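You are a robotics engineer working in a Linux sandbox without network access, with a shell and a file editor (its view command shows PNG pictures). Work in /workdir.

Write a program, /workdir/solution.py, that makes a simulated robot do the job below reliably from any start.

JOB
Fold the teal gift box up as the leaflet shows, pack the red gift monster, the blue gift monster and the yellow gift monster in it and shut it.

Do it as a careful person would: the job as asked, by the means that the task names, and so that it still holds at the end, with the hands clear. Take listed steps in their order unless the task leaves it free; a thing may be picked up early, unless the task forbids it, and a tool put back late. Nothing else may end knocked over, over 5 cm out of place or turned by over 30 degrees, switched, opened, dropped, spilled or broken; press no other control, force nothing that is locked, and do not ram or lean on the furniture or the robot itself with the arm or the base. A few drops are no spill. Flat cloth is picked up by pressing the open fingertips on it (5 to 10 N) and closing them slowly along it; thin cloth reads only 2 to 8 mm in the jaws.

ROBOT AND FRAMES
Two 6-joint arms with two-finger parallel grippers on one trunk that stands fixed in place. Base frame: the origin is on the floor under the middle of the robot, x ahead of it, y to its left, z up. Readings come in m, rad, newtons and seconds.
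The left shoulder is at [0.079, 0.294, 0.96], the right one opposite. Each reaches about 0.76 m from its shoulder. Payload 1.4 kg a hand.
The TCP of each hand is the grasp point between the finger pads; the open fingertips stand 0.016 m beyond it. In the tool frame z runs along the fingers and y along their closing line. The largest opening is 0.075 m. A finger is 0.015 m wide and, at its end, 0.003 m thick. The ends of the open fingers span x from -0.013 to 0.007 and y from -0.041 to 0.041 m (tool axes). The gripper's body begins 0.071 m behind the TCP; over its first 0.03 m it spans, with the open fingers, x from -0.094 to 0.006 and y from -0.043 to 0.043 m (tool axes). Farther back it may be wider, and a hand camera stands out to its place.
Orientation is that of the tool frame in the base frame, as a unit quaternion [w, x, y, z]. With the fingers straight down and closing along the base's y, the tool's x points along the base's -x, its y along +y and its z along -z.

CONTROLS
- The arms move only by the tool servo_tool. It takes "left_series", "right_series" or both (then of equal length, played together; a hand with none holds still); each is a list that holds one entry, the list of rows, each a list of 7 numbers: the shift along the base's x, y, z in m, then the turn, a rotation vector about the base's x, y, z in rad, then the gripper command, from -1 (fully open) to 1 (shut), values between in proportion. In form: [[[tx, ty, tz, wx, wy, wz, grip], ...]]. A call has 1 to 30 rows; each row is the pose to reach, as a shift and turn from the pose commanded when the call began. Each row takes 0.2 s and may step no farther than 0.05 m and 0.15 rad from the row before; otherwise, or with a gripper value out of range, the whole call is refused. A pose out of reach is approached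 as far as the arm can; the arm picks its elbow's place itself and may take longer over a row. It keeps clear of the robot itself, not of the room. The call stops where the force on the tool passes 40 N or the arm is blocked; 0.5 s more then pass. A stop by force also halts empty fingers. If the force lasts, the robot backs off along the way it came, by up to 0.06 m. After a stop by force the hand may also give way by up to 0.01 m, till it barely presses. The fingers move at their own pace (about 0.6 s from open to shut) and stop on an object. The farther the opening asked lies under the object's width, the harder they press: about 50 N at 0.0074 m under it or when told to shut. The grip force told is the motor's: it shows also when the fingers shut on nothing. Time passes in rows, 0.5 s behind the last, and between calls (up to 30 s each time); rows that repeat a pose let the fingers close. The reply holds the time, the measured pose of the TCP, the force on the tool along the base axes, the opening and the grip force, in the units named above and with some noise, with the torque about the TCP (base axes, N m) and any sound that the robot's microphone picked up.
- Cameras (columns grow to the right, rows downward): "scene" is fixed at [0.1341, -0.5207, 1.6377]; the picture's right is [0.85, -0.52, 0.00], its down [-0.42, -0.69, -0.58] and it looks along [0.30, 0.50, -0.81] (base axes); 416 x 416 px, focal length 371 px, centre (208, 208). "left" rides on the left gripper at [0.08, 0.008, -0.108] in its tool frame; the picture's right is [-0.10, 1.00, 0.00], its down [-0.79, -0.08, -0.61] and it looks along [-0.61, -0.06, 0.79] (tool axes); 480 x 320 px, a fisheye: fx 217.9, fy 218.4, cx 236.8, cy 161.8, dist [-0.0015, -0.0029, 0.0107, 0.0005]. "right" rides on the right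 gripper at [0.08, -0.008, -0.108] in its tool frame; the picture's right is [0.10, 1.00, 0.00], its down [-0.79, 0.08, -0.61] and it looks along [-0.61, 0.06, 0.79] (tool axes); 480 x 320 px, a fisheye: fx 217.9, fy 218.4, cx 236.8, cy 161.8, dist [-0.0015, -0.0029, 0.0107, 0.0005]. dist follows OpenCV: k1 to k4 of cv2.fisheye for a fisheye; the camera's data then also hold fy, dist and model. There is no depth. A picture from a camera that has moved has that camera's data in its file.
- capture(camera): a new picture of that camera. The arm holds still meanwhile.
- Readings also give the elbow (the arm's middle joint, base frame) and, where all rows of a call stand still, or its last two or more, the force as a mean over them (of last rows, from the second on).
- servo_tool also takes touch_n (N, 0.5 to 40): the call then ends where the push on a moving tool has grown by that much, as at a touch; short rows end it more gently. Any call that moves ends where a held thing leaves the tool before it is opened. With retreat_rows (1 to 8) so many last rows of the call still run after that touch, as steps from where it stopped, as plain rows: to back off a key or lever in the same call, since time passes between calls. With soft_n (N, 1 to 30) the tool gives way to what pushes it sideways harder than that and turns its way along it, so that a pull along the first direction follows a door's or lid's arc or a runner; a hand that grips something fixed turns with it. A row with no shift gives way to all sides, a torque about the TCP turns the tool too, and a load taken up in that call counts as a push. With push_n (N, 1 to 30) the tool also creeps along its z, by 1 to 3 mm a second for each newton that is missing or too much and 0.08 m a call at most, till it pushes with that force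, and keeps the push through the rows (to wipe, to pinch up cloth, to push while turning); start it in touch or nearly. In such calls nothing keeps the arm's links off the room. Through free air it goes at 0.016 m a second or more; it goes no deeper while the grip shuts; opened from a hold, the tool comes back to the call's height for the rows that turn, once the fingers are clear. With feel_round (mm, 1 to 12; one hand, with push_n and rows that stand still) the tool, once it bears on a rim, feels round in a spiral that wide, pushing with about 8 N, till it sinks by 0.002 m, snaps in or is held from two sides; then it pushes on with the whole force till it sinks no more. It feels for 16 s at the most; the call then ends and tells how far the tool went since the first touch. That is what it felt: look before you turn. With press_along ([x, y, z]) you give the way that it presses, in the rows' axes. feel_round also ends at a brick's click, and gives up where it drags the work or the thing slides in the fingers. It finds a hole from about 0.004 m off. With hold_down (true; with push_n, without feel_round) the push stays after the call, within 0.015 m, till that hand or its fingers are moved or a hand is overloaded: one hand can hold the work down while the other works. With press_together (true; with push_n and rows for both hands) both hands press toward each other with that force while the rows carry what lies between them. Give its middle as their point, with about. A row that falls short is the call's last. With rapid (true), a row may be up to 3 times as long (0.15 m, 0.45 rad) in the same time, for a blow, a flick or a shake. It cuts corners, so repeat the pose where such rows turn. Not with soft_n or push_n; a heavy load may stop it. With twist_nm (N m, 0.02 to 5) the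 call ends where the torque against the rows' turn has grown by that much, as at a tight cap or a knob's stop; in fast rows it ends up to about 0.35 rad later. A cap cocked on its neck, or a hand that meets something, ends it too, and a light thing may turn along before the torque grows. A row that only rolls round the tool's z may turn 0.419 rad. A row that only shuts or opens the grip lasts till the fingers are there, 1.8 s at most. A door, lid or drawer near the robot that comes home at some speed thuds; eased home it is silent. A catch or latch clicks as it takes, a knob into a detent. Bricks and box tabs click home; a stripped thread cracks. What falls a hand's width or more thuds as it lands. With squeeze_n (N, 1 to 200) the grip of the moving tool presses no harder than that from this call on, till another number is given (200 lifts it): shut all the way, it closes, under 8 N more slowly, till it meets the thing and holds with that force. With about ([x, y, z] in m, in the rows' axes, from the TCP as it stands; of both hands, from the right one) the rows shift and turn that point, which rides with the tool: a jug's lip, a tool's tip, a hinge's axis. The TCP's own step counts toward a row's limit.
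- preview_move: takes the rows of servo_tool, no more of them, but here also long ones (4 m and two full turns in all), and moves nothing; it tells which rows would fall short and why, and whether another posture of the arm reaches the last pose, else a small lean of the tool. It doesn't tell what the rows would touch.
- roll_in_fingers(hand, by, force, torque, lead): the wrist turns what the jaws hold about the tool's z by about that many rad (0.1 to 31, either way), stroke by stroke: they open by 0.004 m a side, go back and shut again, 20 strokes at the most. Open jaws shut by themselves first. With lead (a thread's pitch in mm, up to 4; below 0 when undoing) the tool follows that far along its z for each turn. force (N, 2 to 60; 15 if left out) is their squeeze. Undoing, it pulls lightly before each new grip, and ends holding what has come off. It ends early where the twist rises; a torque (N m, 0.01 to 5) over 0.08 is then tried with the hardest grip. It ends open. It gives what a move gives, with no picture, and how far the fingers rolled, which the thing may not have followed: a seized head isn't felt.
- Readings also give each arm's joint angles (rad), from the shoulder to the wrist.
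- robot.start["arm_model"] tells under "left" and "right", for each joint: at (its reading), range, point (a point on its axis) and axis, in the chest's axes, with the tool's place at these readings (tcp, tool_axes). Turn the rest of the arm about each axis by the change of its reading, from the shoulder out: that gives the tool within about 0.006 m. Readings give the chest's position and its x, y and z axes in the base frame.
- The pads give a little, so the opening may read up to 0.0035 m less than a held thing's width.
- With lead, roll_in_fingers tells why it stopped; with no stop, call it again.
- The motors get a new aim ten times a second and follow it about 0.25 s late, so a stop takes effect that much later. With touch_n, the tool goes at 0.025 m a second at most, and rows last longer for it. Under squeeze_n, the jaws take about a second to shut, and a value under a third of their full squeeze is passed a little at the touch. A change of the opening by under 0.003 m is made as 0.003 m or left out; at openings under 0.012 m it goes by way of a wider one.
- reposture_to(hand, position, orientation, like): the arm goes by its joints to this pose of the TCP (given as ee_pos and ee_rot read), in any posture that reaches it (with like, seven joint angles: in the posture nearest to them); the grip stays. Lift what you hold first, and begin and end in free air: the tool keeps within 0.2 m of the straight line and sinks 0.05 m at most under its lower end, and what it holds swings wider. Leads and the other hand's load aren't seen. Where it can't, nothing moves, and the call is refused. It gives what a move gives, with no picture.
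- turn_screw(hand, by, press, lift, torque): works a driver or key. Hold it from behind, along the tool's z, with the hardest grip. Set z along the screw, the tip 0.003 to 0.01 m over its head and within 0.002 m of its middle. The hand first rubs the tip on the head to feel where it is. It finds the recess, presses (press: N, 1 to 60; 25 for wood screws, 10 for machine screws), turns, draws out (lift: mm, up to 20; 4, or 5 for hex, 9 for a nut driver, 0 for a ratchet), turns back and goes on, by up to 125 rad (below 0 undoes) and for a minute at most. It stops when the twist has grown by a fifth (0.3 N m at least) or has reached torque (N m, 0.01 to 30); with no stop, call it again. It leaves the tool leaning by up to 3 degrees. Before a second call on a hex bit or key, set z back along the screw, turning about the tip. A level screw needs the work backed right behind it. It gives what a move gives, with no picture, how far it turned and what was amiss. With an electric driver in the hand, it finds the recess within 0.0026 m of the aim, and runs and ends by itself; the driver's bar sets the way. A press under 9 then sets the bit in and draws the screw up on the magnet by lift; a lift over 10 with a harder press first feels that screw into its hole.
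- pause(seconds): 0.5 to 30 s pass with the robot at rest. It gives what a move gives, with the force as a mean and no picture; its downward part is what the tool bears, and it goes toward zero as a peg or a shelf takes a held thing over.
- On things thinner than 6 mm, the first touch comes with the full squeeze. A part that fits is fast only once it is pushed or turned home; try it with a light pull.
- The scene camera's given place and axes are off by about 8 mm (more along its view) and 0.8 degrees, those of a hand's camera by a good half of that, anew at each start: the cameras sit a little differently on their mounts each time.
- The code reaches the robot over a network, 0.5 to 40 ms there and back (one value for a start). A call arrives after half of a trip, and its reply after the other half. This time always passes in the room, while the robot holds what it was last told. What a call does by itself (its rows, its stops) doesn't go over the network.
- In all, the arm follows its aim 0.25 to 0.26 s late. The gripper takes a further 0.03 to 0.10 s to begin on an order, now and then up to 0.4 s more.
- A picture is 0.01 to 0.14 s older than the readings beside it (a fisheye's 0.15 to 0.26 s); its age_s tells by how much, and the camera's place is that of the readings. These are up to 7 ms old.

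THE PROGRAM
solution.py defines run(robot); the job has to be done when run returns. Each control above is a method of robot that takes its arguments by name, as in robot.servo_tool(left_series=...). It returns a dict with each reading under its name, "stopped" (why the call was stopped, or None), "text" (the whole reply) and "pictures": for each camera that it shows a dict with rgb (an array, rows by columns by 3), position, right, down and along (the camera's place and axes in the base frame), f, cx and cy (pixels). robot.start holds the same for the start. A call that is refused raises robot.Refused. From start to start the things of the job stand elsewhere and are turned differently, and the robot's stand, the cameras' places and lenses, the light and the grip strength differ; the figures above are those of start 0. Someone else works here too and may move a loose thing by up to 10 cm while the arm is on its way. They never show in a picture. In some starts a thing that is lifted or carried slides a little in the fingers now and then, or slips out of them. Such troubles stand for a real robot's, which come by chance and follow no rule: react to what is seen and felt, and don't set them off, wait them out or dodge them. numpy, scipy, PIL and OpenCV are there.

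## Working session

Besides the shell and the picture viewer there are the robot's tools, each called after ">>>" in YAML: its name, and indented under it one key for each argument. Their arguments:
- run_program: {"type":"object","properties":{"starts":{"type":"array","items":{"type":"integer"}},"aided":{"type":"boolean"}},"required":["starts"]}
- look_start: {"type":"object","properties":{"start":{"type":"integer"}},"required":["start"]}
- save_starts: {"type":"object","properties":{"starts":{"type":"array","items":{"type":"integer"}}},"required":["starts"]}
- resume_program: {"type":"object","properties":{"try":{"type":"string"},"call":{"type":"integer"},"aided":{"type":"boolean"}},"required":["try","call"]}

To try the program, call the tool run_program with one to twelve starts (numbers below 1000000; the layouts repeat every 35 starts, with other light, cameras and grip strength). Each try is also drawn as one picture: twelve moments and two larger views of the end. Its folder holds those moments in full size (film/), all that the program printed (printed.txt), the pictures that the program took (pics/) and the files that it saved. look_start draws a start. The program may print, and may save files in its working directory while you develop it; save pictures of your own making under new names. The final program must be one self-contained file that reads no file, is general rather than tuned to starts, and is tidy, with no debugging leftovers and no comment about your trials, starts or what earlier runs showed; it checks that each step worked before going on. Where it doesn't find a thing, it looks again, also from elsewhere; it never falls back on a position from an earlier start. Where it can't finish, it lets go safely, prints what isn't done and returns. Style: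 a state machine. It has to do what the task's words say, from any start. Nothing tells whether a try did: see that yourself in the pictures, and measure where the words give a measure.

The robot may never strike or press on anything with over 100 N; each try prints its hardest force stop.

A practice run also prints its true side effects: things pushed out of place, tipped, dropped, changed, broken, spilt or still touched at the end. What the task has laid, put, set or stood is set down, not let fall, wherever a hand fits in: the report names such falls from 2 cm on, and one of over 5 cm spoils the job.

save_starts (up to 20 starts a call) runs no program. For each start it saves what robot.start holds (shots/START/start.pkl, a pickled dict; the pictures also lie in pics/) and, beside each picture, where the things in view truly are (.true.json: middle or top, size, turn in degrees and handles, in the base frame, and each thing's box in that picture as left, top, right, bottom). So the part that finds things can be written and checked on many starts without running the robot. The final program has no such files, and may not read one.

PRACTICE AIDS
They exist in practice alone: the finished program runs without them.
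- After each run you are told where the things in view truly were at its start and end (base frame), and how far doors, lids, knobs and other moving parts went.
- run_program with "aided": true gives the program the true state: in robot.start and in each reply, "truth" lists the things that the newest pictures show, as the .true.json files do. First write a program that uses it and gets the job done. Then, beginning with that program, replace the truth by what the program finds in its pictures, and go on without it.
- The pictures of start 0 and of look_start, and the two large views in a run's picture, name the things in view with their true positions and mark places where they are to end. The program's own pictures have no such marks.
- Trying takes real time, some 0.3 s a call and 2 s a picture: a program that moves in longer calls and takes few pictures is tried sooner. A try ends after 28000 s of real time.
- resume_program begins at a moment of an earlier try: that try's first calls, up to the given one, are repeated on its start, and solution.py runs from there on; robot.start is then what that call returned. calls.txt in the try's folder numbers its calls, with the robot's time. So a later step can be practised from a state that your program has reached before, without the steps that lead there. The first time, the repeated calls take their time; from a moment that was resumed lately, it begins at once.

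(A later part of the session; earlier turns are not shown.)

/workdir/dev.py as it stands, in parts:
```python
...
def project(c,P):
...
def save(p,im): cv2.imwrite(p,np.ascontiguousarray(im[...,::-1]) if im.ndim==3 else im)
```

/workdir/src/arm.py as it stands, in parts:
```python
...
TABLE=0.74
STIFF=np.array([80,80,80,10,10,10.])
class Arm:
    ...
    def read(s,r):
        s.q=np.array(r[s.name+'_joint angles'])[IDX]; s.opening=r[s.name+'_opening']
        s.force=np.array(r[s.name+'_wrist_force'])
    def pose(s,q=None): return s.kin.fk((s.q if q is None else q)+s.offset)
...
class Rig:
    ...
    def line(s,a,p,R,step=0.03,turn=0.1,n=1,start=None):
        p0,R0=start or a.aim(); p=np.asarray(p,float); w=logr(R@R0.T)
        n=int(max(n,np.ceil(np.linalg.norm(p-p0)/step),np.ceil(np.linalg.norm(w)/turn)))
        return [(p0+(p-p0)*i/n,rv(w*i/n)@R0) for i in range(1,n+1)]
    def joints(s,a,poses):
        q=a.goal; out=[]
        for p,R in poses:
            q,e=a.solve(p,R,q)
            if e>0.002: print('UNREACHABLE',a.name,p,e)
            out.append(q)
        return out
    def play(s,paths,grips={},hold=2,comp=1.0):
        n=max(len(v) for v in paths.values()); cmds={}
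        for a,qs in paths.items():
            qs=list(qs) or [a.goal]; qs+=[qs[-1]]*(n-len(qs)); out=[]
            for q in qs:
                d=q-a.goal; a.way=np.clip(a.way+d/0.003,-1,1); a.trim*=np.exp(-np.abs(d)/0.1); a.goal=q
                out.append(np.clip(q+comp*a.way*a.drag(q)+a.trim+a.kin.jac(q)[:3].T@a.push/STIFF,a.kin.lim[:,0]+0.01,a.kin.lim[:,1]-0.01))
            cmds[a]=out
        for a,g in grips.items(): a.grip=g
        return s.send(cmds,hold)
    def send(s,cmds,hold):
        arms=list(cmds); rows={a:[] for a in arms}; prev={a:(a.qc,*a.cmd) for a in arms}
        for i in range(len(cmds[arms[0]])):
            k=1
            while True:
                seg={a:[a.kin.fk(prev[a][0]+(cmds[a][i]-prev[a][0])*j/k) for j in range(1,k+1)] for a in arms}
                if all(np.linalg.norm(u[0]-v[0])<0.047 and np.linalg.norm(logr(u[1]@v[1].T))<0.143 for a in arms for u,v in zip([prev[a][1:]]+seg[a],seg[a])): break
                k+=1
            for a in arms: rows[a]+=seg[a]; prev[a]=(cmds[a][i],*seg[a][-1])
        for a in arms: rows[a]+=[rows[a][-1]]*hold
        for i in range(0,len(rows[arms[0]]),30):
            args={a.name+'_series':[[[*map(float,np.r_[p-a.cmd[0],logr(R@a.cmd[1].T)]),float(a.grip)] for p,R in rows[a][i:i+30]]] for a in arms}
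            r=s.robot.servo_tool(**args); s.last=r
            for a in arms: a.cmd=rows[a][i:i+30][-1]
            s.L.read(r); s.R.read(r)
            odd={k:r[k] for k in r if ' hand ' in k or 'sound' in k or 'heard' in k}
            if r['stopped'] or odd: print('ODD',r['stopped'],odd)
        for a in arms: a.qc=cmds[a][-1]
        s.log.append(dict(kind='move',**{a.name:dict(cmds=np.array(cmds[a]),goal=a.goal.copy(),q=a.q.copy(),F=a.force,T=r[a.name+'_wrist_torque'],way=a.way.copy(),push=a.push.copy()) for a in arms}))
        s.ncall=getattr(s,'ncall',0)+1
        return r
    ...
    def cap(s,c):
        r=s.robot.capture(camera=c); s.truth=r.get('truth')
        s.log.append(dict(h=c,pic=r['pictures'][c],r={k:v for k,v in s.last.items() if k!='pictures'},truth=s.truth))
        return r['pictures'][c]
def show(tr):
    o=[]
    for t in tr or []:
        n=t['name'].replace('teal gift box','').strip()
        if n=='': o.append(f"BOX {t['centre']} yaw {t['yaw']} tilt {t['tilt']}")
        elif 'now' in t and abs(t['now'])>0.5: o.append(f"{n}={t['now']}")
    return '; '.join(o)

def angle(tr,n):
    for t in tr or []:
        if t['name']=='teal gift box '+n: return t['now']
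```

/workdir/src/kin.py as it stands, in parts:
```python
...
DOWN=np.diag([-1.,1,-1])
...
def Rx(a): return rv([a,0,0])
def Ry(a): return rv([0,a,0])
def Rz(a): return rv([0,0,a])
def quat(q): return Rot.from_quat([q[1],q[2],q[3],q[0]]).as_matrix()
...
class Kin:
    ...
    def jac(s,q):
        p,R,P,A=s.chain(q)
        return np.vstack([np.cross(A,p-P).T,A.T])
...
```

>>> run_program:
  starts: [13,48]
  aided: true

```text
start 13: the program ran to its end; ended at 57 s after 53 calls; force stops 1, the hardest at 40 N; side effects: none; picture: runs/014_start13/film.png
truly, at the start (base frame, m): teal gift box middle [0.441, 0.059, 0.741], turned -70.0 degrees; gift monster middle [0.573, -0.158, 0.76], turned -166.0 degrees; teal gift box inside top [0.442, 0.059, 0.743], turned -70.0 degrees; gift monster middle [0.593, -0.237, 0.759], turned -166.0 degrees; gift monster middle [0.613, -0.314, 0.76], turned -166.0 degrees; teal gift box inner wall middle [0.296, 0.005, 0.741], turned to -0.0 degrees (shut 90.0, open 0.0); teal gift box wall top middle [0.322, 0.015, 0.741], turned to -0.0 degrees (shut 90.0, open 0.0); teal gift box left front ear middle [0.308, 0.131, 0.741], turned to -0.0 degrees (shut 90.0, open 0.0); teal gift box front wall middle [0.348, 0.025, 0.741], turned to -0.0 degrees (shut 90.0, open 0.0); teal gift box right front ear middle [0.386, -0.082, 0.741], turned to -0.0 degrees (shut 90.0, open 0.0); teal gift box left side middle [0.401, 0.165, 0.741], turned to 0.0 degrees (shut 90.0, open 0.0); teal gift box right side middle [0.48, -0.048, 0.741], turned to 0.0 degrees (shut 90.0, open 0.0); gift tray middle [0.593, -0.236, 0.745], turned -166.0 degrees; teal gift box left back ear middle [0.494, 0.199, 0.741],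 turned to 0.0 degrees (shut 90.0, open 0.0); teal gift box back wall middle [0.533, 0.093, 0.741], turned to -0.0 degrees (shut 90.0, open 0.0); teal gift box right back ear middle [0.572, -0.014, 0.741], turned to 0.0 degrees (shut 90.0, open 0.0)
truly, at the end (base frame, m): teal gift box middle [0.441, 0.059, 0.741], turned -70.0 degrees; gift monster middle [0.573, -0.158, 0.76], turned -166.0 degrees; teal gift box inside top [0.442, 0.059, 0.743], turned -70.0 degrees; gift monster middle [0.593, -0.237, 0.759], turned -166.0 degrees; gift monster middle [0.613, -0.314, 0.76], turned -166.0 degrees; teal gift box left front ear middle [0.308, 0.131, 0.741], turned to -0.0 degrees (shut 90.0, open 0.0); teal gift box left side middle [0.401, 0.165, 0.741], turned to 0.0 degrees (shut 90.0, open 0.0); teal gift box left back ear middle [0.494, 0.199, 0.741], turned to 0.0 degrees (shut 90.0, open 0.0); teal gift box front wall middle [0.348, 0.025, 0.741], turned to -0.0 degrees (shut 90.0, open 0.0); teal gift box wall top middle [0.322, 0.015, 0.741], turned to -0.0 degrees (shut 90.0, open 0.0); teal gift box inner wall middle [0.296, 0.005, 0.741], turned to -0.0 degrees (shut 90.0, open 0.0); teal gift box back wall middle [0.533, 0.093, 0.741], turned to -0.0 degrees (shut 90.0, open 0.0); teal gift box right front ear middle [0.386, -0.082, 0.741], turned to -0.0 degrees (shut 90.0, open 0.0); teal gift box left lid wing middle [0.588, 0.223, 0.741], turned to 0.0 degrees (shut 90.0, open 0.0); gift tray middle [0.593, -0.236, 0.745], turned -166.0 degrees; teal gift box right side middle [0.48, -0.048, 0.741], turned to 0.0 degrees (shut 90.0, open 0.0)
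truly, parts that move: teal gift box inner wall turns from 90 (shut) to 0 (open) degrees: -0 at the start, -0 to -0 on the way, -0 at the end; teal gift box wall top turns from 90 (shut) to 0 (open) degrees: -0 at the start, -0 to -0 on the way, -0 at the end; teal gift box left front ear turns from 90 (shut) to 0 (open) degrees: -0 at the start, -0 to -0 on the way, -0 at the end; teal gift box front wall turns from 90 (shut) to 0 (open) degrees: -0 at the start, -0 to -0 on the way, -0 at the end; teal gift box right front ear turns from 90 (shut) to 0 (open) degrees: -0 at the start, -0 to -0 on the way, -0 at the end; teal gift box left side turns from 90 (shut) to 0 (open) degrees: 0 at the start, 0 to 0 on the way, 0 at the end; teal gift box right side turns from 90 (shut) to 0 (open) degrees: 0 at the start, 0 to 0 on the way, 0 at the end; teal gift box left back ear turns from 90 (shut) to 0 (open) degrees: 0 at the start, 0 to 0 on the way, 0 at the end

start 48: the program ran to its end; ended at 38 s after 25 calls; force stops 1, the hardest at 40 N; side effects: none; picture: runs/014_start48/film.png
truly, at the start (base frame, m): teal gift box middle [0.441, 0.059, 0.741], turned -70.0 degrees; gift monster middle [0.573, -0.158, 0.76], turned -166.0 degrees; teal gift box inside top [0.442, 0.059, 0.743], turned -70.0 degrees; gift monster middle [0.593, -0.237, 0.759], turned -166.0 degrees; gift monster middle [0.613, -0.314, 0.76], turned -166.0 degrees; teal gift box inner wall middle [0.296, 0.005, 0.741], turned to -0.0 degrees (shut 90.0, open 0.0); teal gift box wall top middle [0.322, 0.015, 0.741], turned to -0.0 degrees (shut 90.0, open 0.0); teal gift box front wall middle [0.348, 0.025, 0.741], turned to -0.0 degrees (shut 90.0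, open 0.0); teal gift box left front ear middle [0.308, 0.131, 0.741], turned to -0.0 degrees (shut 90.0, open 0.0); teal gift box right front ear middle [0.386, -0.082, 0.741], turned to -0.0 degrees (shut 90.0, open 0.0); teal gift box left side middle [0.401, 0.165, 0.741], turned to 0.0 degrees (shut 90.0, open 0.0); teal gift box right side middle [0.48, -0.048, 0.741], turned to 0.0 degrees (shut 90.0, open 0.0); teal gift box back wall middle [0.533, 0.093, 0.741], turned to -0.0 degrees (shut 90.0, open 0.0); gift tray middle [0.593, -0.236, 0.745], turned -166.0 degrees; teal gift box left back ear middle [0.494, 0.199, 0.741], turned to 0.0 degrees (shut 90.0, open 0.0); teal gift box right back ear middle [0.572, -0.014, 0.741], turned to 0.0 degrees (shut 90.0, open 0.0)
truly, at the end (base frame, m): teal gift box middle [0.431, 0.058, 0.741], turned -70.0 degrees; teal gift box inside top [0.432, 0.059, 0.743], turned -70.0 degrees; gift monster middle [0.593, -0.237, 0.759], turned -166.0 degrees; gift monster middle [0.613, -0.314, 0.76], turned -166.0 degrees; teal gift box back wall middle [0.524, 0.092, 0.742], turned to 0.0 degrees (shut 90.0, open 0.0); teal gift box right side middle [0.469, -0.049, 0.742], turned to 0.2 degrees (shut 90.0, open 0.0); teal gift box right back ear middle [0.562, -0.015, 0.742], turned to 0.2 degrees (shut 90.0, open 0.0); teal gift box left side middle [0.392, 0.165, 0.742], turned to 0.1 degrees (shut 90.0, open 0.0); teal gift box left back ear middle [0.484, 0.198, 0.742], turned to 0.1 degrees (shut 90.0, open 0.0); teal gift box front wall middle [0.338, 0.025, 0.742], turned to 0.1 degrees (shut 90.0, open 0.0); teal gift box lid middle [0.611, 0.124, 0.742], turned to -0.0 degrees (shut 90.0, open 0.0); teal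 gift box left front ear middle [0.298, 0.131, 0.742], turned to 0.1 degrees (shut 90.0, open 0.0); teal gift box wall top middle [0.312, 0.015, 0.742], turned to -0.0 degrees (shut 90.0, open 0.0); teal gift box right front ear middle [0.375, -0.082, 0.742], turned to 0.0 degrees (shut 90.0, open 0.0); teal gift box right lid wing middle [0.649, 0.028, 0.742], turned to 0.0 degrees (shut 90.0, open 0.0); teal gift box left lid wing middle [0.579, 0.222, 0.742], turned to 0.0 degrees (shut 90.0, open 0.0)
truly, parts that move: teal gift box inner wall turns from 90 (shut) to 0 (open) degrees: -0 at the start, -0 to -0 on the way, -0 at the end; teal gift box wall top turns from 90 (shut) to 0 (open) degrees: -0 at the start, -0 to -0 on the way, -0 at the end; teal gift box front wall turns from 90 (shut) to 0 (open) degrees: -0 at the start, -0 to 0.1 on the way, 0.1 at the end; teal gift box left front ear turns from 90 (shut) to 0 (open) degrees: -0 at the start, -0 to 0.1 on the way, 0.1 at the end; teal gift box right front ear turns from 90 (shut) to 0 (open) degrees: -0 at the start, -0 to -0 on the way, 0 at the end; teal gift box left side turns from 90 (shut) to 0 (open) degrees: 0 at the start, 0 to 0.1 on the way, 0.1 at the end; teal gift box right side turns from 90 (shut) to 0 (open) degrees: 0 at the start, 0 to 0.2 on the way, 0.2 at the end; teal gift box back wall turns from 90 (shut) to 0 (open) degrees: -0 at the start, -0 to -0 on the way, 0 at the end
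```

```bash
cd /workdir; cat runs/014_start13/out.txt runs/014_start48/out.txt; ls runs/014_start48/pics
```

```text
ODD stopped in row 4 (left hand): the force on the tool passed its limit at 40 N (the readings are from after the stop); the commanded pose is now the measured one {}
0 0.1 [-164.5   -8.2    0.8] [-0.1 -0.2  3.7]
0.2 0.1 [-155.5   -0.8    9.9] [-0.2  1.1  1.4]
0.4 0.1 [-154.2    0.2    5.3] [ 0.  -1.2  2.2]
0.6 0.1 [-151.3    3.8    3.2] [-5.6 -0.4  2.5]
UNREACHABLE left [0.4071 0.1786 0.7778] 0.02016098112482227
UNREACHABLE left [0.4079 0.1789 0.7772] 0.07497303069723057
UNREACHABLE left [0.4088 0.1791 0.7765] 0.10806133412518289
ODD None {'left hand out of reach, approached as far as the arm can': 'row 1 (row 1: joint 4 at its end (1 is at the shoulder); short by 0.019 m and 0.017 rad)'}
UNREACHABLE left [0.4613 0.1721 0.7395] 0.0324386374722718
UNREACHABLE left [0.4508 0.1735 0.7415] 0.043304215581955886
UNREACHABLE left [0.4403 0.1749 0.7435] 0.059972143540955654
UNREACHABLE left [0.4298 0.1763 0.7455] 0.07296085662602166
UNREACHABLE left [0.4193 0.1777 0.7475] 0.08525324483226679
UNREACHABLE left [0.4088 0.1791 0.7495] 0.09704533130004715
0.8 0.1 [-161.2  -11.7   14.7] [0.9 0.  1.2]
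UNREACHABLE left [0.4496 0.1736 0.7287] 0.038939029997353804
UNREACHABLE left [0.436  0.1754 0.7446] 0.06331294569446266
UNREACHABLE left [0.4224 0.1773 0.7606] 0.08626740672805891
UNREACHABLE left [0.4088 0.1791 0.7765] 0.10806133412518422
ODD None {'left hand out of reach, approached as far as the arm can': 'row 4 (row 4: joint 4 at its end (1 is at the shoulder); short by 0.009 m and 0.017 rad)'}
-0.2 0.1 [-192.8  -67.6   53.6] [ 0.  -0.5  1.1]
-0.4 0.1 [-195.8  -71.6   51.8] [0.6 0.2 1. ]
-0.6 0.1 [-200.3  -75.1   48.7] [-0.2 -0.1  1.4]
0 0.3 [-189.   -65.4   52.6] [0.4 0.2 1.3]
0 0.6 [-191.4  -67.5   54.3] [ 0.  -0.1  1.6]
0 0.9 [-189.7  -63.    53.4] [ 0.  -0.1  1.6]
0 1.1 [-187.6  -52.3   53.2] [ 0.1 -1.2  1.2]
0 1.25 [-187.   -58.    49.1] [-1.5  0.6  1.8]
UNREACHABLE right [0.4573 0.0452 0.8074] 0.011570376079433157
UNREACHABLE right [0.4682 0.0582 0.7947] 0.030024833282744304
UNREACHABLE right [0.4791 0.0712 0.7819] 0.049462305694881616
UNREACHABLE right [0.4493 0.0476 0.7728] 0.012005358153592004
UNREACHABLE right [0.4568 0.0535 0.7691] 0.02259071040145911
UNREACHABLE right [0.4642 0.0594 0.7654] 0.03191264215810532
UNREACHABLE right [0.4717 0.0653 0.7616] 0.040297408354721446
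UNREACHABLE right [0.4791 0.0712 0.7579] 0.04806993114695588
[ 18.2 -10.    5.8] [([0.441, 0.059, 0.741], -70.0)]
UNREACHABLE right [0.4357 0.0502 0.7568] 0.0059086505550422575
UNREACHABLE right [0.4321 0.0541 0.7579] 0.010874428784301553
4 [ 16.4 -11.6   7.5] [-0.5 -3.5  7.5] [([0.441, 0.059, 0.741], -70.0)]
UNREACHABLE right [0.4257 0.0487 0.7693] 0.004274767788680859
UNREACHABLE right [0.4321 0.0541 0.7819] 0.015223303391451443
UNREACHABLE right [0.4402 0.0534 0.7808] 0.01987738436403012
UNREACHABLE right [0.4597 0.0623 0.7813] 0.03587524613471839
UNREACHABLE right [0.4791 0.0712 0.7819] 0.049462305694585144
UNREACHABLE right [0.4493 0.0476 0.7728] 0.012005358153656985
UNREACHABLE right [0.4568 0.0535 0.7691] 0.022590710401539073
UNREACHABLE right [0.4642 0.0594 0.7654] 0.03191264215816771
UNREACHABLE right [0.4717 0.0653 0.7616] 0.0402974083547548
UNREACHABLE right [0.4791 0.0712 0.7579] 0.0480699311469559
[ 21.1 -11.5   4.9] [([0.44, 0.06, 0.741], -70.0)]
UNREACHABLE right [0.4357 0.0502 0.7568] 0.005908650555631873
UNREACHABLE right [0.4321 0.0541 0.7579] 0.010874428784567902
10 [ 18.1 -12.5   6.5] [-1.7 -4.1 13.2] [([0.44, 0.06, 0.741], -70.0)]
UNREACHABLE right [0.4257 0.0487 0.7693] 0.003487017301493946
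UNREACHABLE right [0.4321 0.0541 0.7819] 0.014966847722129816
UNREACHABLE right [0.445  0.0523 0.7798] 0.04090545572450295
UNREACHABLE right [0.4572 0.0562 0.7796] 0.01558705711313176
UNREACHABLE right [0.4695 0.0602 0.7794] 0.022015729384102626
UNREACHABLE right [0.4817 0.0642 0.7792] 0.028552621614402963
UNREACHABLE right [0.4634 0.0536 0.772 ] 0.012186387430652784
UNREACHABLE right [0.4695 0.0571 0.7664] 0.015161490691330937
UNREACHABLE right [0.4756 0.0607 0.7608] 0.021838456660652525
UNREACHABLE right [0.4817 0.0642 0.7552] 0.0279583742315149
[5.7 6.  3.8] [([0.439, 0.06, 0.741], -70.0)]
4 [ 4.1 -4.   6.3] [6.6 1.4 2.1] [([0.431, 0.059, 0.741], -70.0)]
UNREACHABLE right [0.4582 0.0556 0.7792] 0.011054424392923671
UNREACHABLE right [0.4817 0.0642 0.7792] 0.028552621614404
UNREACHABLE right [0.4634 0.0536 0.772 ] 0.012184671421983305
UNREACHABLE right [0.4695 0.0571 0.7664] 0.01516149069133146
UNREACHABLE right [0.4756 0.0607 0.7608] 0.02183845666065122
UNREACHABLE right [0.4817 0.0642 0.7552] 0.02795837423151456
ODD stopped in row 4 (right hand): the force on the tool passed its limit at 40 N (the readings are from after the stop); the commanded pose is now the measured one {}
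[ 7.5 10.8  5.6] [([0.431, 0.058, 0.741], -70.0)]
10 [-0.7 -0.4 34.8] [ 5.9  3.6 -1.2] [([0.431, 0.058, 0.741], -70.0)]
000_left.json
000_left.png
000_right.json
000_right.png
000_scene.json
000_scene.png
005_left.json
005_left.png
009_left.json
009_left.png
```

```bash
cd /workdir; python3 -c "
import cv2,numpy as np
a=[cv2.resize(cv2.imread(f'runs/014_start48/pics/{n}_left.png'),None,fx=1.6,fy=1.6,interpolation=cv2.INTER_CUBIC) for n in ('005','009')]
cv2.imwrite('tmp/a.png',np.hstack(a))"
```

```text
(no output)
```

View /workdir/tmp/a.png

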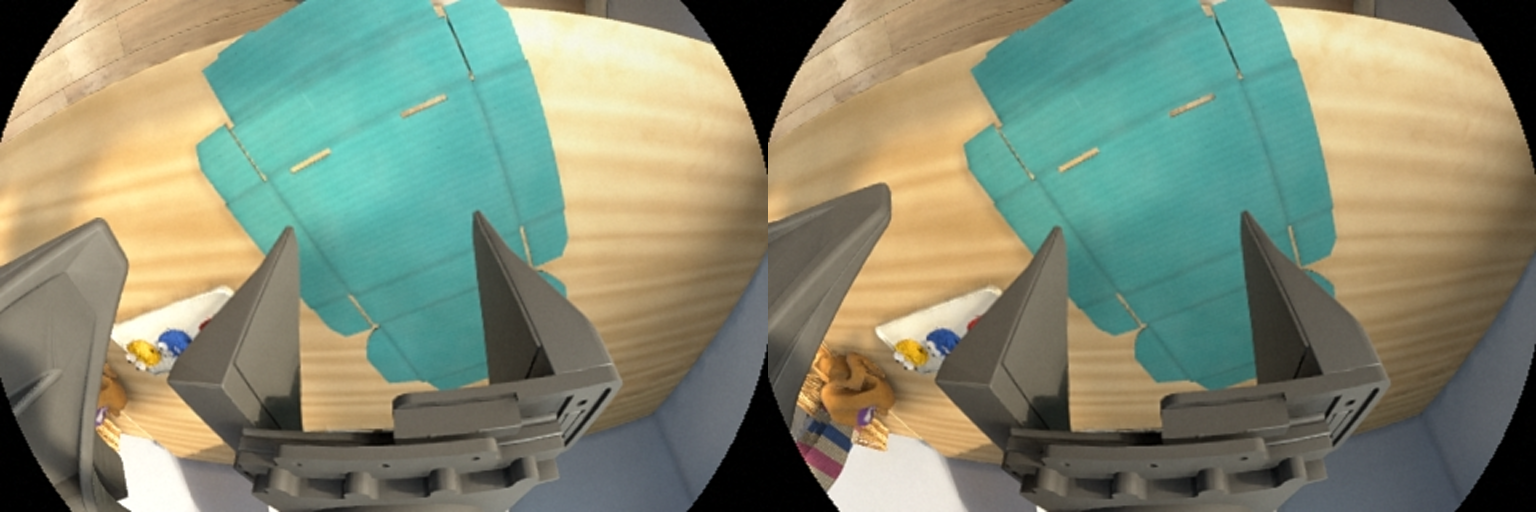

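```bash
cd /workdir; cat > tmp/finger.py <<'EOF'
import sys; sys.path[:0]=['/workdir','/workdir/src']
from dev import *
from kin import *
log=pickle.load(open('runs/014_start48/log.pkl','rb'))
P=[l for l in log if 'pic' in l]
ims=[]
for l,(u,v) in zip(P,[((1,0,0),(0,0,1)),((0,1,0),(0,0,1))]):
    c=l['pic']; p=np.array(l['r']['right_ee_pos']); R=quat(l['r']['right_ee_rot'])
    print('cam in right tool',R.T@(c['position']-p))
    a=np.arange(-45,35,0.125)/1e3; b=np.arange(-50,35,0.125)/1e3
    G=p+(a[None,:,None]*np.array(u)+b[:,None,None]*np.array(v))@R.T
    uv=project(c,G).astype(np.float32); im=cv2.remap(c['rgb'],uv[...,0],uv[...,1],cv2.INTER_CUBIC)
    for k in range(0,im.shape[1],80): im[::4,k+40 if k+40<im.shape[1] else 0]=(255,0,0)
    for k in range(0,im.shape[0],80): im[k,::4]=(255,0,0)
    ims.append(im)
save('tmp/a.png',np.hstack(ims))
EOF
python3 tmp/finger.py
```

```text
cam in right tool [0.0275 0.0701 0.0265]
cam in right tool [-0.0668  0.0362  0.0242]
```

View /workdir/tmp/a.png

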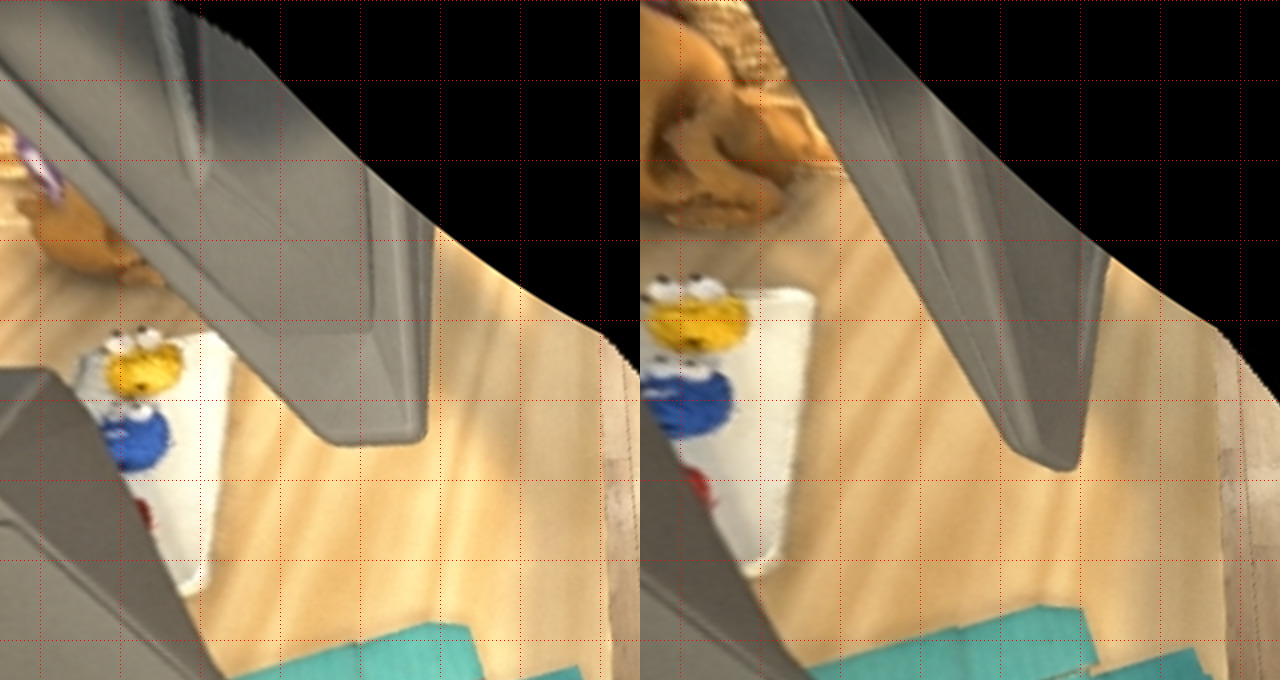

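```bash
cd /workdir; python3 - <<'EOF'
s=open('src/arm.py').read()
s=s.replace("""qs=list(qs) or [a.goal]; qs+=[qs[-1]]*(n-len(qs)); out=[]
            for q in qs:
""","""qs=list(qs) or [a.goal]; qs+=[qs[-1]]*(n-len(qs)); out=[]
            f0=getattr(a,'pushed',np.zeros(3)); a.pushed=np.array(a.push,float)
            for i,q in enumerate(qs):
                f=f0+(a.pushed-f0)*(i+1)/len(qs)
""").replace("a.kin.jac(q)[:3].T@a.push/STIFF","a.kin.jac(q)[:3].T@f/STIFF")
s=s.replace("if r['stopped'] or odd: print('ODD',r['stopped'],odd)","if r['stopped'] or odd: print('ODD',r['stopped'],odd); pickle.dump(s.log,open('log.pkl','wb')); raise SystemExit")
s=s.replace("if e>0.002: print('UNREACHABLE',a.name,p,e)","if e>0.002: print('UNREACHABLE',a.name,p,e); raise SystemExit")
open('src/arm.py','w').write(s)
EOF
cat > src/exp9.py <<'EOF'
import os,time,sys
def run(robot):
    try: go(robot)
    except SystemExit: pass
def go(robot):
    st=int(os.getcwd().split('start')[-1]); sys.stdout=open('out.txt','w',buffering=1)
    g=Rig(robot); L,R=g.L,g.R
    if st==13:
        L.offset=np.array([-11.4,10.9,-1.6,4.2,2.1,-11.])*1e-3
        R.offset=np.array([-21.9,13.9,-5.9,12.2,-31.7,14.2])*1e-3
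    bx=[t for t in robot.start['truth'] if t['name']=='teal gift box'][0]
    o=np.array([*bx['centre'][:2],TABLE-(0.004 if st==13 else 0)]); B=Rz(np.radians(bx['yaw']))
    W=lambda x,y,z: o+B@np.array([x,y,z])/1000
    D=B@Rz(np.pi/2)@DOWN   # tool x towards the box's front, tool y towards its left
    def tip(a,pt,Rr,local): return pt-Rr@np.array(local)
    def at(a,local):
        p,Rr=a.pose(); return B.T@(p+Rr@np.array(local)-o)*1e3
    def cz(n):
        for t in g.last['truth']:
            if t['name']=='teal gift box'+n: return round((t['centre'][2]-TABLE)*1e3)
    def rep(tag,a,local=(0,0,0.016)):
        print(tag,a.name[0],at(a,local).round(1),'F',(B.T@a.force).round(1),'|',angle(g.last.get('truth'),'left side'),angle(g.last.get('truth'),'right side'),cz(' left side'),cz(''))
    side=lambda: angle(g.last['truth'],'left side') or 0
    Rh=B@Ry(0.45)@Rx(0.2)@B.T@D; end=(0,0,0.016)
    low=(0.001,0.0375,0.016)
    Rs=D
    g.play({L:g.joints(L,g.line(L,tip(L,W(-155,0,50),Rs,low),Rs)),R:g.joints(R,g.line(R,tip(R,W(120,0,25),Rh,end),Rh))},{R:1},hold=0)
    g.go(R,tip(R,W(120,0,3),Rh,end),Rh,1,step=0.006,hold=0)
    R.push=np.array([0,0,-18]); g.play({R:[R.goal]*4},hold=0); rep(f'press',R)
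    F=7
    for t0,t1 in [(0,0.6),(-0.2,0.7)]:
        print('=====',t0,t1)
        O=lambda tw,ti: B@Ry(-ti)@Rx(tw)@B.T@D
        Rs=O(t0,0.08)
        g.go(L,tip(L,W(-152,0,22),Rs,low),Rs,step=0.02,hold=0)
        L.push=B@[0,0,-1]
        g.go(L,tip(L,W(-150,0,0),Rs,low),Rs,step=0.006,hold=0)
        L.push=B@[F,0,-2]; g.go(L,tip(L,W(-138,0,0),Rs,low),Rs,n=4,hold=0); rep('push',L,low)
        c=at(L,low); L.push=B@[F,0,0]; H=16
        g.go(L,tip(L,W(*(c+[0,0,H])),Rs,low),Rs,hold=0,n=8); rep('lift',L,low)
        for k in (0.5,1):
            Rs=O(t0+(t1-t0)*k,0.08); g.go(L,tip(L,W(*(c+[0,0,H])),Rs,low),Rs,hold=0,turn=0.06); rep('twist',L,low)
        for k in (0.3,0.55,0.8):
            Rs=O(t1,k); L.push=B@[F*(1-k*0.7),0,0]; g.go(L,tip(L,W(*(c+[0,0,H])),Rs,low),Rs,hold=0,turn=0.06); rep('tilt',L,low)
        L.push=np.zeros(3)
        g.go(L,tip(L,W(*(c+[18,0,8])),Rs,low),Rs,hold=0,n=4); rep('in',L,low)
        if cz(' left side')>6: break
    g.cap('right')
    if cz(' left side')>6:
      R.push=np.zeros(3); g.go(R,tip(R,W(120,0,30),Rh,end),Rh,hold=0,n=3)
      Rs=O(0.2,0.8)
      g.go(L,tip(L,W(-120,0,5),Rs,low),Rs,step=0.015,hold=0); rep(f'back',L,low)
      g.go(R,tip(R,W(0,-20,30),Rh,end),Rh,hold=0)
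      g.go(R,tip(R,W(0,-20,3),Rh,end),Rh,hold=0,step=0.006)
      R.push=np.array([0,0,-15]); g.play({R:[R.goal]*4},hold=0); rep(f'press',R)
      for x,z in ((-115,16),(-105,25),(-88,32),(-72,34),(-60,28),(-50,20)):
        g.go(L,tip(L,W(x,0,z),Rs,low),Rs,step=0.008,hold=0); rep(f'fold {x} {z}',L,low)
        g.go(L,tip(L,W(-126,0,5),Rs,low),Rs,step=0.012,hold=0); rep(f'back',L,low)
      r=robot.pause(seconds=5); print(show(r.get('truth')))
      g.cap('right')
    pickle.dump(g.log,open('log.pkl','wb'))
EOF
cat src/kin.py src/arm.py src/exp9.py > solution.py
```

```text
(no output)
```

>>> run_program:
  starts: [13,48]
  aided: true

```text
start 13: the program ran to its end; ended at 53 s after 33 calls; force stops 0; side effects: gift pack is still touched; picture: runs/015_start13/film.png
truly, at the start (base frame, m): teal gift box middle [0.441, 0.059, 0.741], turned -70.0 degrees; gift monster middle [0.573, -0.158, 0.76], turned -166.0 degrees; teal gift box inside top [0.442, 0.059, 0.743], turned -70.0 degrees; gift monster middle [0.593, -0.237, 0.759], turned -166.0 degrees; gift monster middle [0.613, -0.314, 0.76], turned -166.0 degrees; teal gift box inner wall middle [0.296, 0.005, 0.741], turned to -0.0 degrees (shut 90.0, open 0.0); teal gift box wall top middle [0.322, 0.015, 0.741], turned to -0.0 degrees (shut 90.0, open 0.0); teal gift box left front ear middle [0.308, 0.131, 0.741], turned to -0.0 degrees (shut 90.0, open 0.0); teal gift box front wall middle [0.348, 0.025, 0.741], turned to -0.0 degrees (shut 90.0, open 0.0); teal gift box right front ear middle [0.386, -0.082, 0.741], turned to -0.0 degrees (shut 90.0, open 0.0); teal gift box left side middle [0.401, 0.165, 0.741], turned to 0.0 degrees (shut 90.0, open 0.0);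 teal gift box right side middle [0.48, -0.048, 0.741], turned to 0.0 degrees (shut 90.0, open 0.0); gift tray middle [0.593, -0.236, 0.745], turned -166.0 degrees; teal gift box left back ear middle [0.494, 0.199, 0.741], turned to 0.0 degrees (shut 90.0, open 0.0); teal gift box back wall middle [0.533, 0.093, 0.741], turned to -0.0 degrees (shut 90.0, open 0.0); teal gift box right back ear middle [0.572, -0.014, 0.741], turned to 0.0 degrees (shut 90.0, open 0.0)
truly, at the end (base frame, m): teal gift box middle [0.453, 0.037, 0.741], turned -70.0 degrees; gift monster middle [0.573, -0.158, 0.76], turned -166.0 degrees; teal gift box inside top [0.455, 0.038, 0.743], turned -70.0 degrees; gift monster middle [0.593, -0.237, 0.759], turned -166.0 degrees; gift monster middle [0.613, -0.314, 0.76], turned -166.0 degrees; teal gift box left side middle [0.414, 0.144, 0.741], turned to 0.0 degrees (shut 90.0, open 0.0); teal gift box front wall middle [0.361, 0.003, 0.742], turned to 0.2 degrees (shut 90.0, open 0.0); teal gift box wall top middle [0.335, -0.007, 0.742], turned to -0.0 degrees (shut 90.0, open 0.0); teal gift box left front ear middle [0.32, 0.109, 0.741], turned to 0.0 degrees (shut 90.0, open 0.0); teal gift box left back ear middle [0.506, 0.178, 0.742], turned to 0.0 degrees (shut 90.0, open 0.0); teal gift box inner wall middle [0.309, -0.017, 0.742], turned to -0.0 degrees (shut 90.0, open 0.0); teal gift box back wall middle [0.546, 0.071, 0.741], turned to 0.0 degrees (shut 90.0, open 0.0); teal gift box right side middle [0.493, -0.07, 0.742], turned to 1.3 degrees (shut 90.0, open 0.0); teal gift box right front ear middle [0.399, -0.104, 0.742], turned to 0.2 degrees (shut 90.0, open 0.0); teal gift box right back ear middle [0.585, -0.035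, 0.742], turned to 0.2 degrees (shut 90.0, open 0.0); teal gift box left lid wing middle [0.6, 0.202, 0.742], turned to -0.0 degrees (shut 90.0, open 0.0)
truly, parts that move: teal gift box inner wall turns from 90 (shut) to 0 (open) degrees: -0 at the start, -0 to -0 on the way, -0 at the end; teal gift box wall top turns from 90 (shut) to 0 (open) degrees: -0 at the start, -0 to -0 on the way, -0 at the end; teal gift box left front ear turns from 90 (shut) to 0 (open) degrees: -0 at the start, -0 to -0 on the way, 0 at the end; teal gift box front wall turns from 90 (shut) to 0 (open) degrees: -0 at the start, -0 to 0.2 on the way, 0.2 at the end; teal gift box right front ear turns from 90 (shut) to 0 (open) degrees: -0 at the start, -0 to 0.2 on the way, 0.2 at the end; teal gift box left side turns from 90 (shut) to 0 (open) degrees: 0 at the start, 0 to 1.6 on the way, 0 at the end; teal gift box right side turns from 90 (shut) to 0 (open) degrees: 0 at the start, -0.1 to 3.9 on the way, 1.3 at the end; teal gift box left back ear turns from 90 (shut) to 0 (open) degrees: 0 at the start, 0 to 0 on the way, 0 at the end

start 48: the program ran to its end; ended at 53 s after 33 calls; force stops 0; side effects: gift pack is still touched; picture: runs/015_start48/film.png
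truly, at the start (base frame, m): teal gift box middle [0.441, 0.059, 0.741], turned -70.0 degrees; gift monster middle [0.573, -0.158, 0.76], turned -166.0 degrees; teal gift box inside top [0.442, 0.059, 0.743], turned -70.0 degrees; gift monster middle [0.593, -0.237, 0.759], turned -166.0 degrees; gift monster middle [0.613, -0.314, 0.76], turned -166.0 degrees; teal gift box inner wall middle [0.296, 0.005, 0.741], turned to -0.0 degrees (shut 90.0, open 0.0); teal gift box wall top middle [0.322, 0.015, 0.741], turned to -0.0 degrees (shut 90.0, open 0.0); teal gift box front wall middle [0.348, 0.025, 0.741], turned to -0.0 degrees (shut 90.0, open 0.0); teal gift box left front ear middle [0.308, 0.131, 0.741], turned to -0.0 degrees (shut 90.0, open 0.0); teal gift box right front ear middle [0.386, -0.082, 0.741], turned to -0.0 degrees (shut 90.0, open 0.0); teal gift box left side middle [0.401, 0.165, 0.741], turned to 0.0 degrees (shut 90.0, open 0.0); teal gift box right side middle [0.48, -0.048, 0.741], turned to 0.0 degrees (shut 90.0, open 0.0); teal gift box back wall middle [0.533, 0.093, 0.741], turned to -0.0 degrees (shut 90.0, open 0.0); gift tray middle [0.593, -0.236, 0.745], turned -166.0 degrees; teal gift box left back ear middle [0.494, 0.199, 0.741], turned to 0.0 degrees (shut 90.0, open 0.0); teal gift box right back ear middle [0.572, -0.014, 0.741], turned to 0.0 degrees (shut 90.0, open 0.0)
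truly, at the end (base frame, m): teal gift box middle [0.453, 0.041, 0.741], turned -70.0 degrees; gift monster middle [0.573, -0.158, 0.76], turned -166.0 degrees; teal gift box inside top [0.454, 0.042, 0.743], turned -70.0 degrees; gift monster middle [0.613, -0.314, 0.76], turned -166.0 degrees; teal gift box left side middle [0.414, 0.148, 0.741], turned to 0.0 degrees (shut 90.0, open 0.0); teal gift box front wall middle [0.36, 0.007, 0.742], turned to 0.1 degrees (shut 90.0, open 0.0); teal gift box wall top middle [0.334, -0.003, 0.742], turned to -0.0 degrees (shut 90.0, open 0.0); teal gift box left front ear middle [0.32, 0.113, 0.742], turned to 0.0 degrees (shut 90.0, open 0.0); teal gift box left back ear middle [0.506, 0.182, 0.742], turned to 0.0 degrees (shut 90.0, open 0.0); teal gift box inner wall middle [0.308, -0.012, 0.742], turned to -0.0 degrees (shut 90.0, open 0.0); teal gift box right side middle [0.492, -0.066, 0.742], turned to 1.3 degrees (shut 90.0, open 0.0); teal gift box back wall middle [0.546, 0.075, 0.741], turned to 0.0 degrees (shut 90.0, open 0.0); teal gift box right front ear middle [0.398, -0.1, 0.742], turned to 0.2 degrees (shut 90.0, open 0.0); teal gift box right back ear middle [0.584, -0.031, 0.742], turned to 0.2 degrees (shut 90.0, open 0.0); teal gift box left lid wing middle [0.6, 0.205, 0.741], turned to 0.0 degrees (shut 90.0, open 0.0); teal gift box lid middle [0.633, 0.108, 0.742], turned to -0.0 degrees (shut 90.0, open 0.0)
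truly, parts that move: teal gift box inner wall turns from 90 (shut) to 0 (open) degrees: -0 at the start, -0 to -0 on the way, -0 at the end; teal gift box wall top turns from 90 (shut) to 0 (open) degrees: -0 at the start, -0 to -0 on the way, -0 at the end; teal gift box front wall turns from 90 (shut) to 0 (open) degrees: -0 at the start, -0 to 0.2 on the way, 0.1 at the end; teal gift box left front ear turns from 90 (shut) to 0 (open) degrees: -0 at the start, -0 to -0 on the way, 0 at the end; teal gift box right front ear turns from 90 (shut) to 0 (open) degrees: -0 at the start, -0 to 0.2 on the way, 0.2 at the end; teal gift box left side turns from 90 (shut) to 0 (open) degrees: 0 at the start, 0 to 1.6 on the way, 0 at the end; teal gift box right side turns from 90 (shut) to 0 (open) degrees: 0 at the start, -0.1 to 3.8 on the way, 1.3 at the end; teal gift box back wall turns from 90 (shut) to 0 (open) degrees: -0 at the start, -0.1 to 1.2 on the way, 0 at the end
```

```bash
cd /workdir; cat runs/015_start13/out.txt runs/015_start48/out.txt
```

```text
press r [121.7  -6.5  -0.6] F [ 1.3  0.9 21.6] | -0.0 -0.1 2 2
===== 0 0.6
push l [-136.7   -2.9    0.2] F [-7.9 -2.   3.1] | -0.0 -0.1 2 1
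lift l [-135.6   -2.2   12.6] F [-8.   1.1 -1.8] | 0.0 2.7 11 6
twist l [-135.1   -3.5   14.5] F [-4.5  2.1 -1.2] | 0.6 3.0 13 6
twist l [-134.2   -3.1   13.1] F [-3.2  1.8 -1.1] | 0.6 2.4 11 5
tilt l [-136.    -2.8   14.8] F [-2.4  2.4 -1.8] | 0.6 2.8 12 6
tilt l [-136.8   -3.9   14.5] F [-2.6  0.3  1. ] | 0.6 2.9 12 6
tilt l [-136.3   -7.3   14.9] F [-0.6 -0.6  2.4] | 0.9 3.9 16 8
in l [-126.9   -2.6    5.8] F [-4.3 -2.8  4.7] | 1.6 3.6 15 7
back l [-117.3    4.6    5.9] F [-1.  -2.1  1.6] | 1.6 1.5 9 5
press r [  0.8 -27.1   1.1] F [ 2.2 -0.3 20.8] | 1.3 1.3 2 1
fold -115 16 l [-116.1   -0.4   16.3] F [ 0.2 -0.6 -1.6] | 1.3 1.3 2 1
back l [-126.2   -6.3    3.7] F [ 0.5 -0.5  1.2] | 1.3 1.3 2 1
fold -105 25 l [-106.9   -0.8   23.5] F [-0.3  0.  -2.7] | 1.3 1.3 2 1
back l [-125.4   -5.1    3.2] F [0.3 0.3 1.4] | 1.3 1.3 2 1
fold -88 32 l [-89.2  -0.6  31.6] F [-0.1 -0.5 -0.9] | 1.3 1.3 2 1
back l [-126.2   -6.9    2.9] F [0.4 0.4 1.2] | 1.3 1.3 2 1
fold -72 34 l [-74.7  -0.5  31.2] F [-0.5 -0.1 -2.5] | 1.3 1.3 2 1
back l [-126.5   -3.2    3.4] F [ 0.4 -0.   2.2] | 1.3 1.3 2 1
fold -60 28 l [-62.9  -2.1  25.3] F [ 0.5  0.1 -1.8] | 0.8 1.3 2 1
back l [-125.6   -2.7    2.7] F [0.5 0.4 2.2] | 0.0 1.3 1 1
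fold -50 20 l [-50.5   0.4  18.8] F [-0.9 -2.5  0.5] | 0.0 1.3 1 1
back l [-125.    -3.5    4. ] F [ 0.1  1.5 -2.1] | 0.0 1.3 1 1
BOX [0.453, 0.037, 0.741] yaw -70.0 tilt 0; right side=1.3
press r [123.5  -5.1  -2.2] F [ 2.9  1.4 21.9] | -0.0 -0.1 2 2
===== 0 0.6
push l [-131.4   -2.5   -0.8] F [-7.9 -2.6  2.7] | -0.0 -0.1 1 1
lift l [-130.    -1.7   12. ] F [-6.5  1.  -2. ] | 0.0 2.5 11 6
twist l [-129.7   -2.1   14.2] F [-4.3  3.1 -1.7] | 0.4 2.7 12 6
twist l [-128.8   -3.9   13.3] F [-3.2  1.8 -2. ] | 0.5 2.1 9 5
tilt l [-130.4   -3.3   13.7] F [-2.2  2.1 -1.4] | 0.5 2.0 9 5
tilt l [-132.9   -3.    13.6] F [-2.8  0.5  1.4] | 0.5 2.0 9 5
tilt l [-129.3   -8.4   14. ] F [-1.4  0.2  2.5] | 1.1 3.8 16 8
in l [-121.9   -2.7    5.9] F [-9.7 -5.  13. ] | 1.5 3.6 15 7
back l [-117.5    7.7    6.7] F [-0.5 -1.7  1.5] | 1.5 1.5 10 5
press r [ -0.7 -26.6   0. ] F [ 1.1  0.9 20.5] | 1.3 1.3 2 1
fold -115 16 l [-115.     2.8   15.6] F [-1.2  0.2 -2.5] | 1.3 1.3 2 1
back l [-126.    -5.9    3. ] F [0.3 0.8 2.2] | 1.3 1.3 2 1
fold -105 25 l [-106.    -0.    24.4] F [ 0.1  0.8 -2.9] | 1.3 1.3 2 1
back l [-125.    -6.3    3.1] F [-0.8  0.3  2.4] | 1.3 1.3 2 1
fold -88 32 l [-89.7   0.5  29.9] F [-0.6  0.2 -3. ] | 1.3 1.3 2 1
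back l [-128.6   -6.     3.1] F [0.3 0.8 1.1] | 1.3 1.3 2 1
fold -72 34 l [-73.6   1.1  31.8] F [ 0.1 -0.9 -2.4] | 1.3 1.3 2 1
back l [-126.    -4.3    3.4] F [ 0.4 -0.4  2.9] | 1.3 1.3 2 1
fold -60 28 l [-60.7   0.4  27. ] F [-0.1 -0.5 -2. ] | 1.3 1.3 2 1
back l [-125.5   -4.4    3.1] F [ 1.1 -0.7  1.8] | 0.9 1.3 2 1
fold -50 20 l [-50.5   2.1  20.9] F [-2.2 -2.   0.7] | 0.9 1.3 2 1
back l [-124.4   -2.1    4.3] F [ 1.1  1.8 -1.9] | 0.0 1.3 1 1
BOX [0.453, 0.041, 0.741] yaw -70.0 tilt 0; right side=1.3
```

```bash
cd /workdir; python3 - <<'EOF'
s=open('src/exp9.py').read()
a=s.index("    g.cap('right')\n    if cz")
s=s[:a]+"""    if cz(' left side')>6:
      Rs=O(0.2,0.8)
      g.go(L,tip(L,W(-120,0,6),Rs,low),Rs,step=0.015,hold=0); rep(f'back',L,low)
      R.push=np.array([0,0,-8]); g.go(R,tip(R,W(95,0,3),Rh,end),Rh,hold=0,step=0.012); rep('slide',R)
      for x in (60,10):
        g.go(R,tip(R,W(x,0,3),Rh,end),Rh,hold=0,step=0.012); rep('slide',R)
      R.push=np.array([0,0,-18]); g.play({R:[R.goal]*3},hold=0); rep(f'press',R)
      for x,z in ((-115,16),(-105,25),(-88,32),(-72,34),(-60,28),(-50,20)):
        g.go(L,tip(L,W(x,0,z),Rs,low),Rs,step=0.01,hold=0); rep(f'fold {x} {z}',L,low)
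        g.go(L,tip(L,W(-128,0,5),Rs,low),Rs,step=0.015,hold=0); rep(f'back',L,low)
      r=robot.pause(seconds=5); print(show(r.get('truth')))
      g.cap('right')
    pickle.dump(g.log,open('log.pkl','wb'))
"""
open('src/exp9.py','w').write(s)
EOF
cat src/kin.py src/arm.py src/exp9.py > solution.py
```

```text
(no output)
```

>>> run_program:
  starts: [13]
  aided: true

```text
start 13: the program ran to its end; ended at 50 s after 32 calls; force stops 0; side effects: gift pack is still touched; gift pack right side is still touched; gift pack left side is still touched; picture: runs/016_start13/film.png
truly, at the start (base frame, m): teal gift box middle [0.441, 0.059, 0.741], turned -70.0 degrees; gift monster middle [0.573, -0.158, 0.76], turned -166.0 degrees; teal gift box inside top [0.442, 0.059, 0.743], turned -70.0 degrees; gift monster middle [0.593, -0.237, 0.759], turned -166.0 degrees; gift monster middle [0.613, -0.314, 0.76], turned -166.0 degrees; teal gift box inner wall middle [0.296, 0.005, 0.741], turned to -0.0 degrees (shut 90.0, open 0.0); teal gift box wall top middle [0.322, 0.015, 0.741], turned to -0.0 degrees (shut 90.0, open 0.0); teal gift box left front ear middle [0.308, 0.131, 0.741], turned to -0.0 degrees (shut 90.0, open 0.0); teal gift box front wall middle [0.348, 0.025, 0.741], turned to -0.0 degrees (shut 90.0, open 0.0); teal gift box right front ear middle [0.386, -0.082, 0.741], turned to -0.0 degrees (shut 90.0, open 0.0); teal gift box left side middle [0.401, 0.165, 0.741], turned to 0.0 degrees (shut 90.0, open 0.0); teal gift box right side middle [0.48, -0.048, 0.741], turned to 0.0 degrees (shut 90.0, open 0.0); gift tray middle [0.593, -0.236, 0.745], turned -166.0 degrees; teal gift box left back ear middle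 [0.494, 0.199, 0.741], turned to 0.0 degrees (shut 90.0, open 0.0); teal gift box back wall middle [0.533, 0.093, 0.741], turned to -0.0 degrees (shut 90.0, open 0.0); teal gift box right back ear middle [0.572, -0.014, 0.741], turned to 0.0 degrees (shut 90.0, open 0.0)
truly, at the end (base frame, m): teal gift box middle [0.435, 0.099, 0.752], turned -71.0 degrees; gift monster middle [0.573, -0.158, 0.76], turned -166.0 degrees; teal gift box inside top [0.437, 0.099, 0.753], turned -71.0 degrees; gift monster middle [0.613, -0.314, 0.76], turned -166.0 degrees; teal gift box right side middle [0.472, -0.008, 0.741], turned to 6.7 degrees (shut 90.0, open 0.0); teal gift box left side middle [0.399, 0.202, 0.774], turned to 24.2 degrees (shut 90.0, open 0.0); teal gift box left front ear middle [0.305, 0.169, 0.774], turned to -0.0 degrees (shut 90.0, open 0.0); teal gift box right back ear middle [0.565, 0.024, 0.742], turned to 0.4 degrees (shut 90.0, open 0.0); teal gift box right front ear middle [0.378, -0.041, 0.742], turned to 0.4 degrees (shut 90.0, open 0.0); teal gift box front wall middle [0.342, 0.066, 0.752], turned to 2.0 degrees (shut 90.0, open 0.0); teal gift box left back ear middle [0.492, 0.234, 0.774], turned to -0.0 degrees (shut 90.0, open 0.0); teal gift box wall top middle [0.315, 0.057, 0.753], turned to -0.0 degrees (shut 90.0, open 0.0); teal gift box back wall middle [0.528, 0.131, 0.752], turned to 1.3 degrees (shut 90.0, open 0.0); teal gift box inner wall middle [0.29, 0.048, 0.754], turned to -0.0 degrees (shut 90.0, open 0.0); teal gift box right lid wing middle [0.653, 0.065, 0.744], turned to 1.5 degrees (shut 90.0, open 0.0); teal gift box lid middle [0.617, 0.161, 0.755], turned to 0.9 degrees (shut 90.0, open 0.0)
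truly, parts that move: teal gift box inner wall turns from 90 (shut) to 0 (open) degrees: -0 at the start, -0 to -0 on the way, -0 at the end; teal gift box wall top turns from 90 (shut) to 0 (open) degrees: -0 at the start, -0 to -0 on the way, -0 at the end; teal gift box left front ear turns from 90 (shut) to 0 (open) degrees: -0 at the start, -0 to -0 on the way, -0 at the end; teal gift box front wall turns from 90 (shut) to 0 (open) degrees: -0 at the start, -0 to 2.2 on the way, 2 at the end; teal gift box right front ear turns from 90 (shut) to 0 (open) degrees: -0 at the start, -0 to 0.4 on the way, 0.4 at the end; teal gift box left side turns from 90 (shut) to 0 (open) degrees: 0 at the start, 0 to 44 on the way, 24.2 at the end; teal gift box right side turns from 90 (shut) to 0 (open) degrees: 0 at the start, -0.1 to 15.9 on the way, 6.7 at the end; teal gift box left back ear turns from 90 (shut) to 0 (open) degrees: 0 at the start, 0 to 0 on the way, -0 at the end
```

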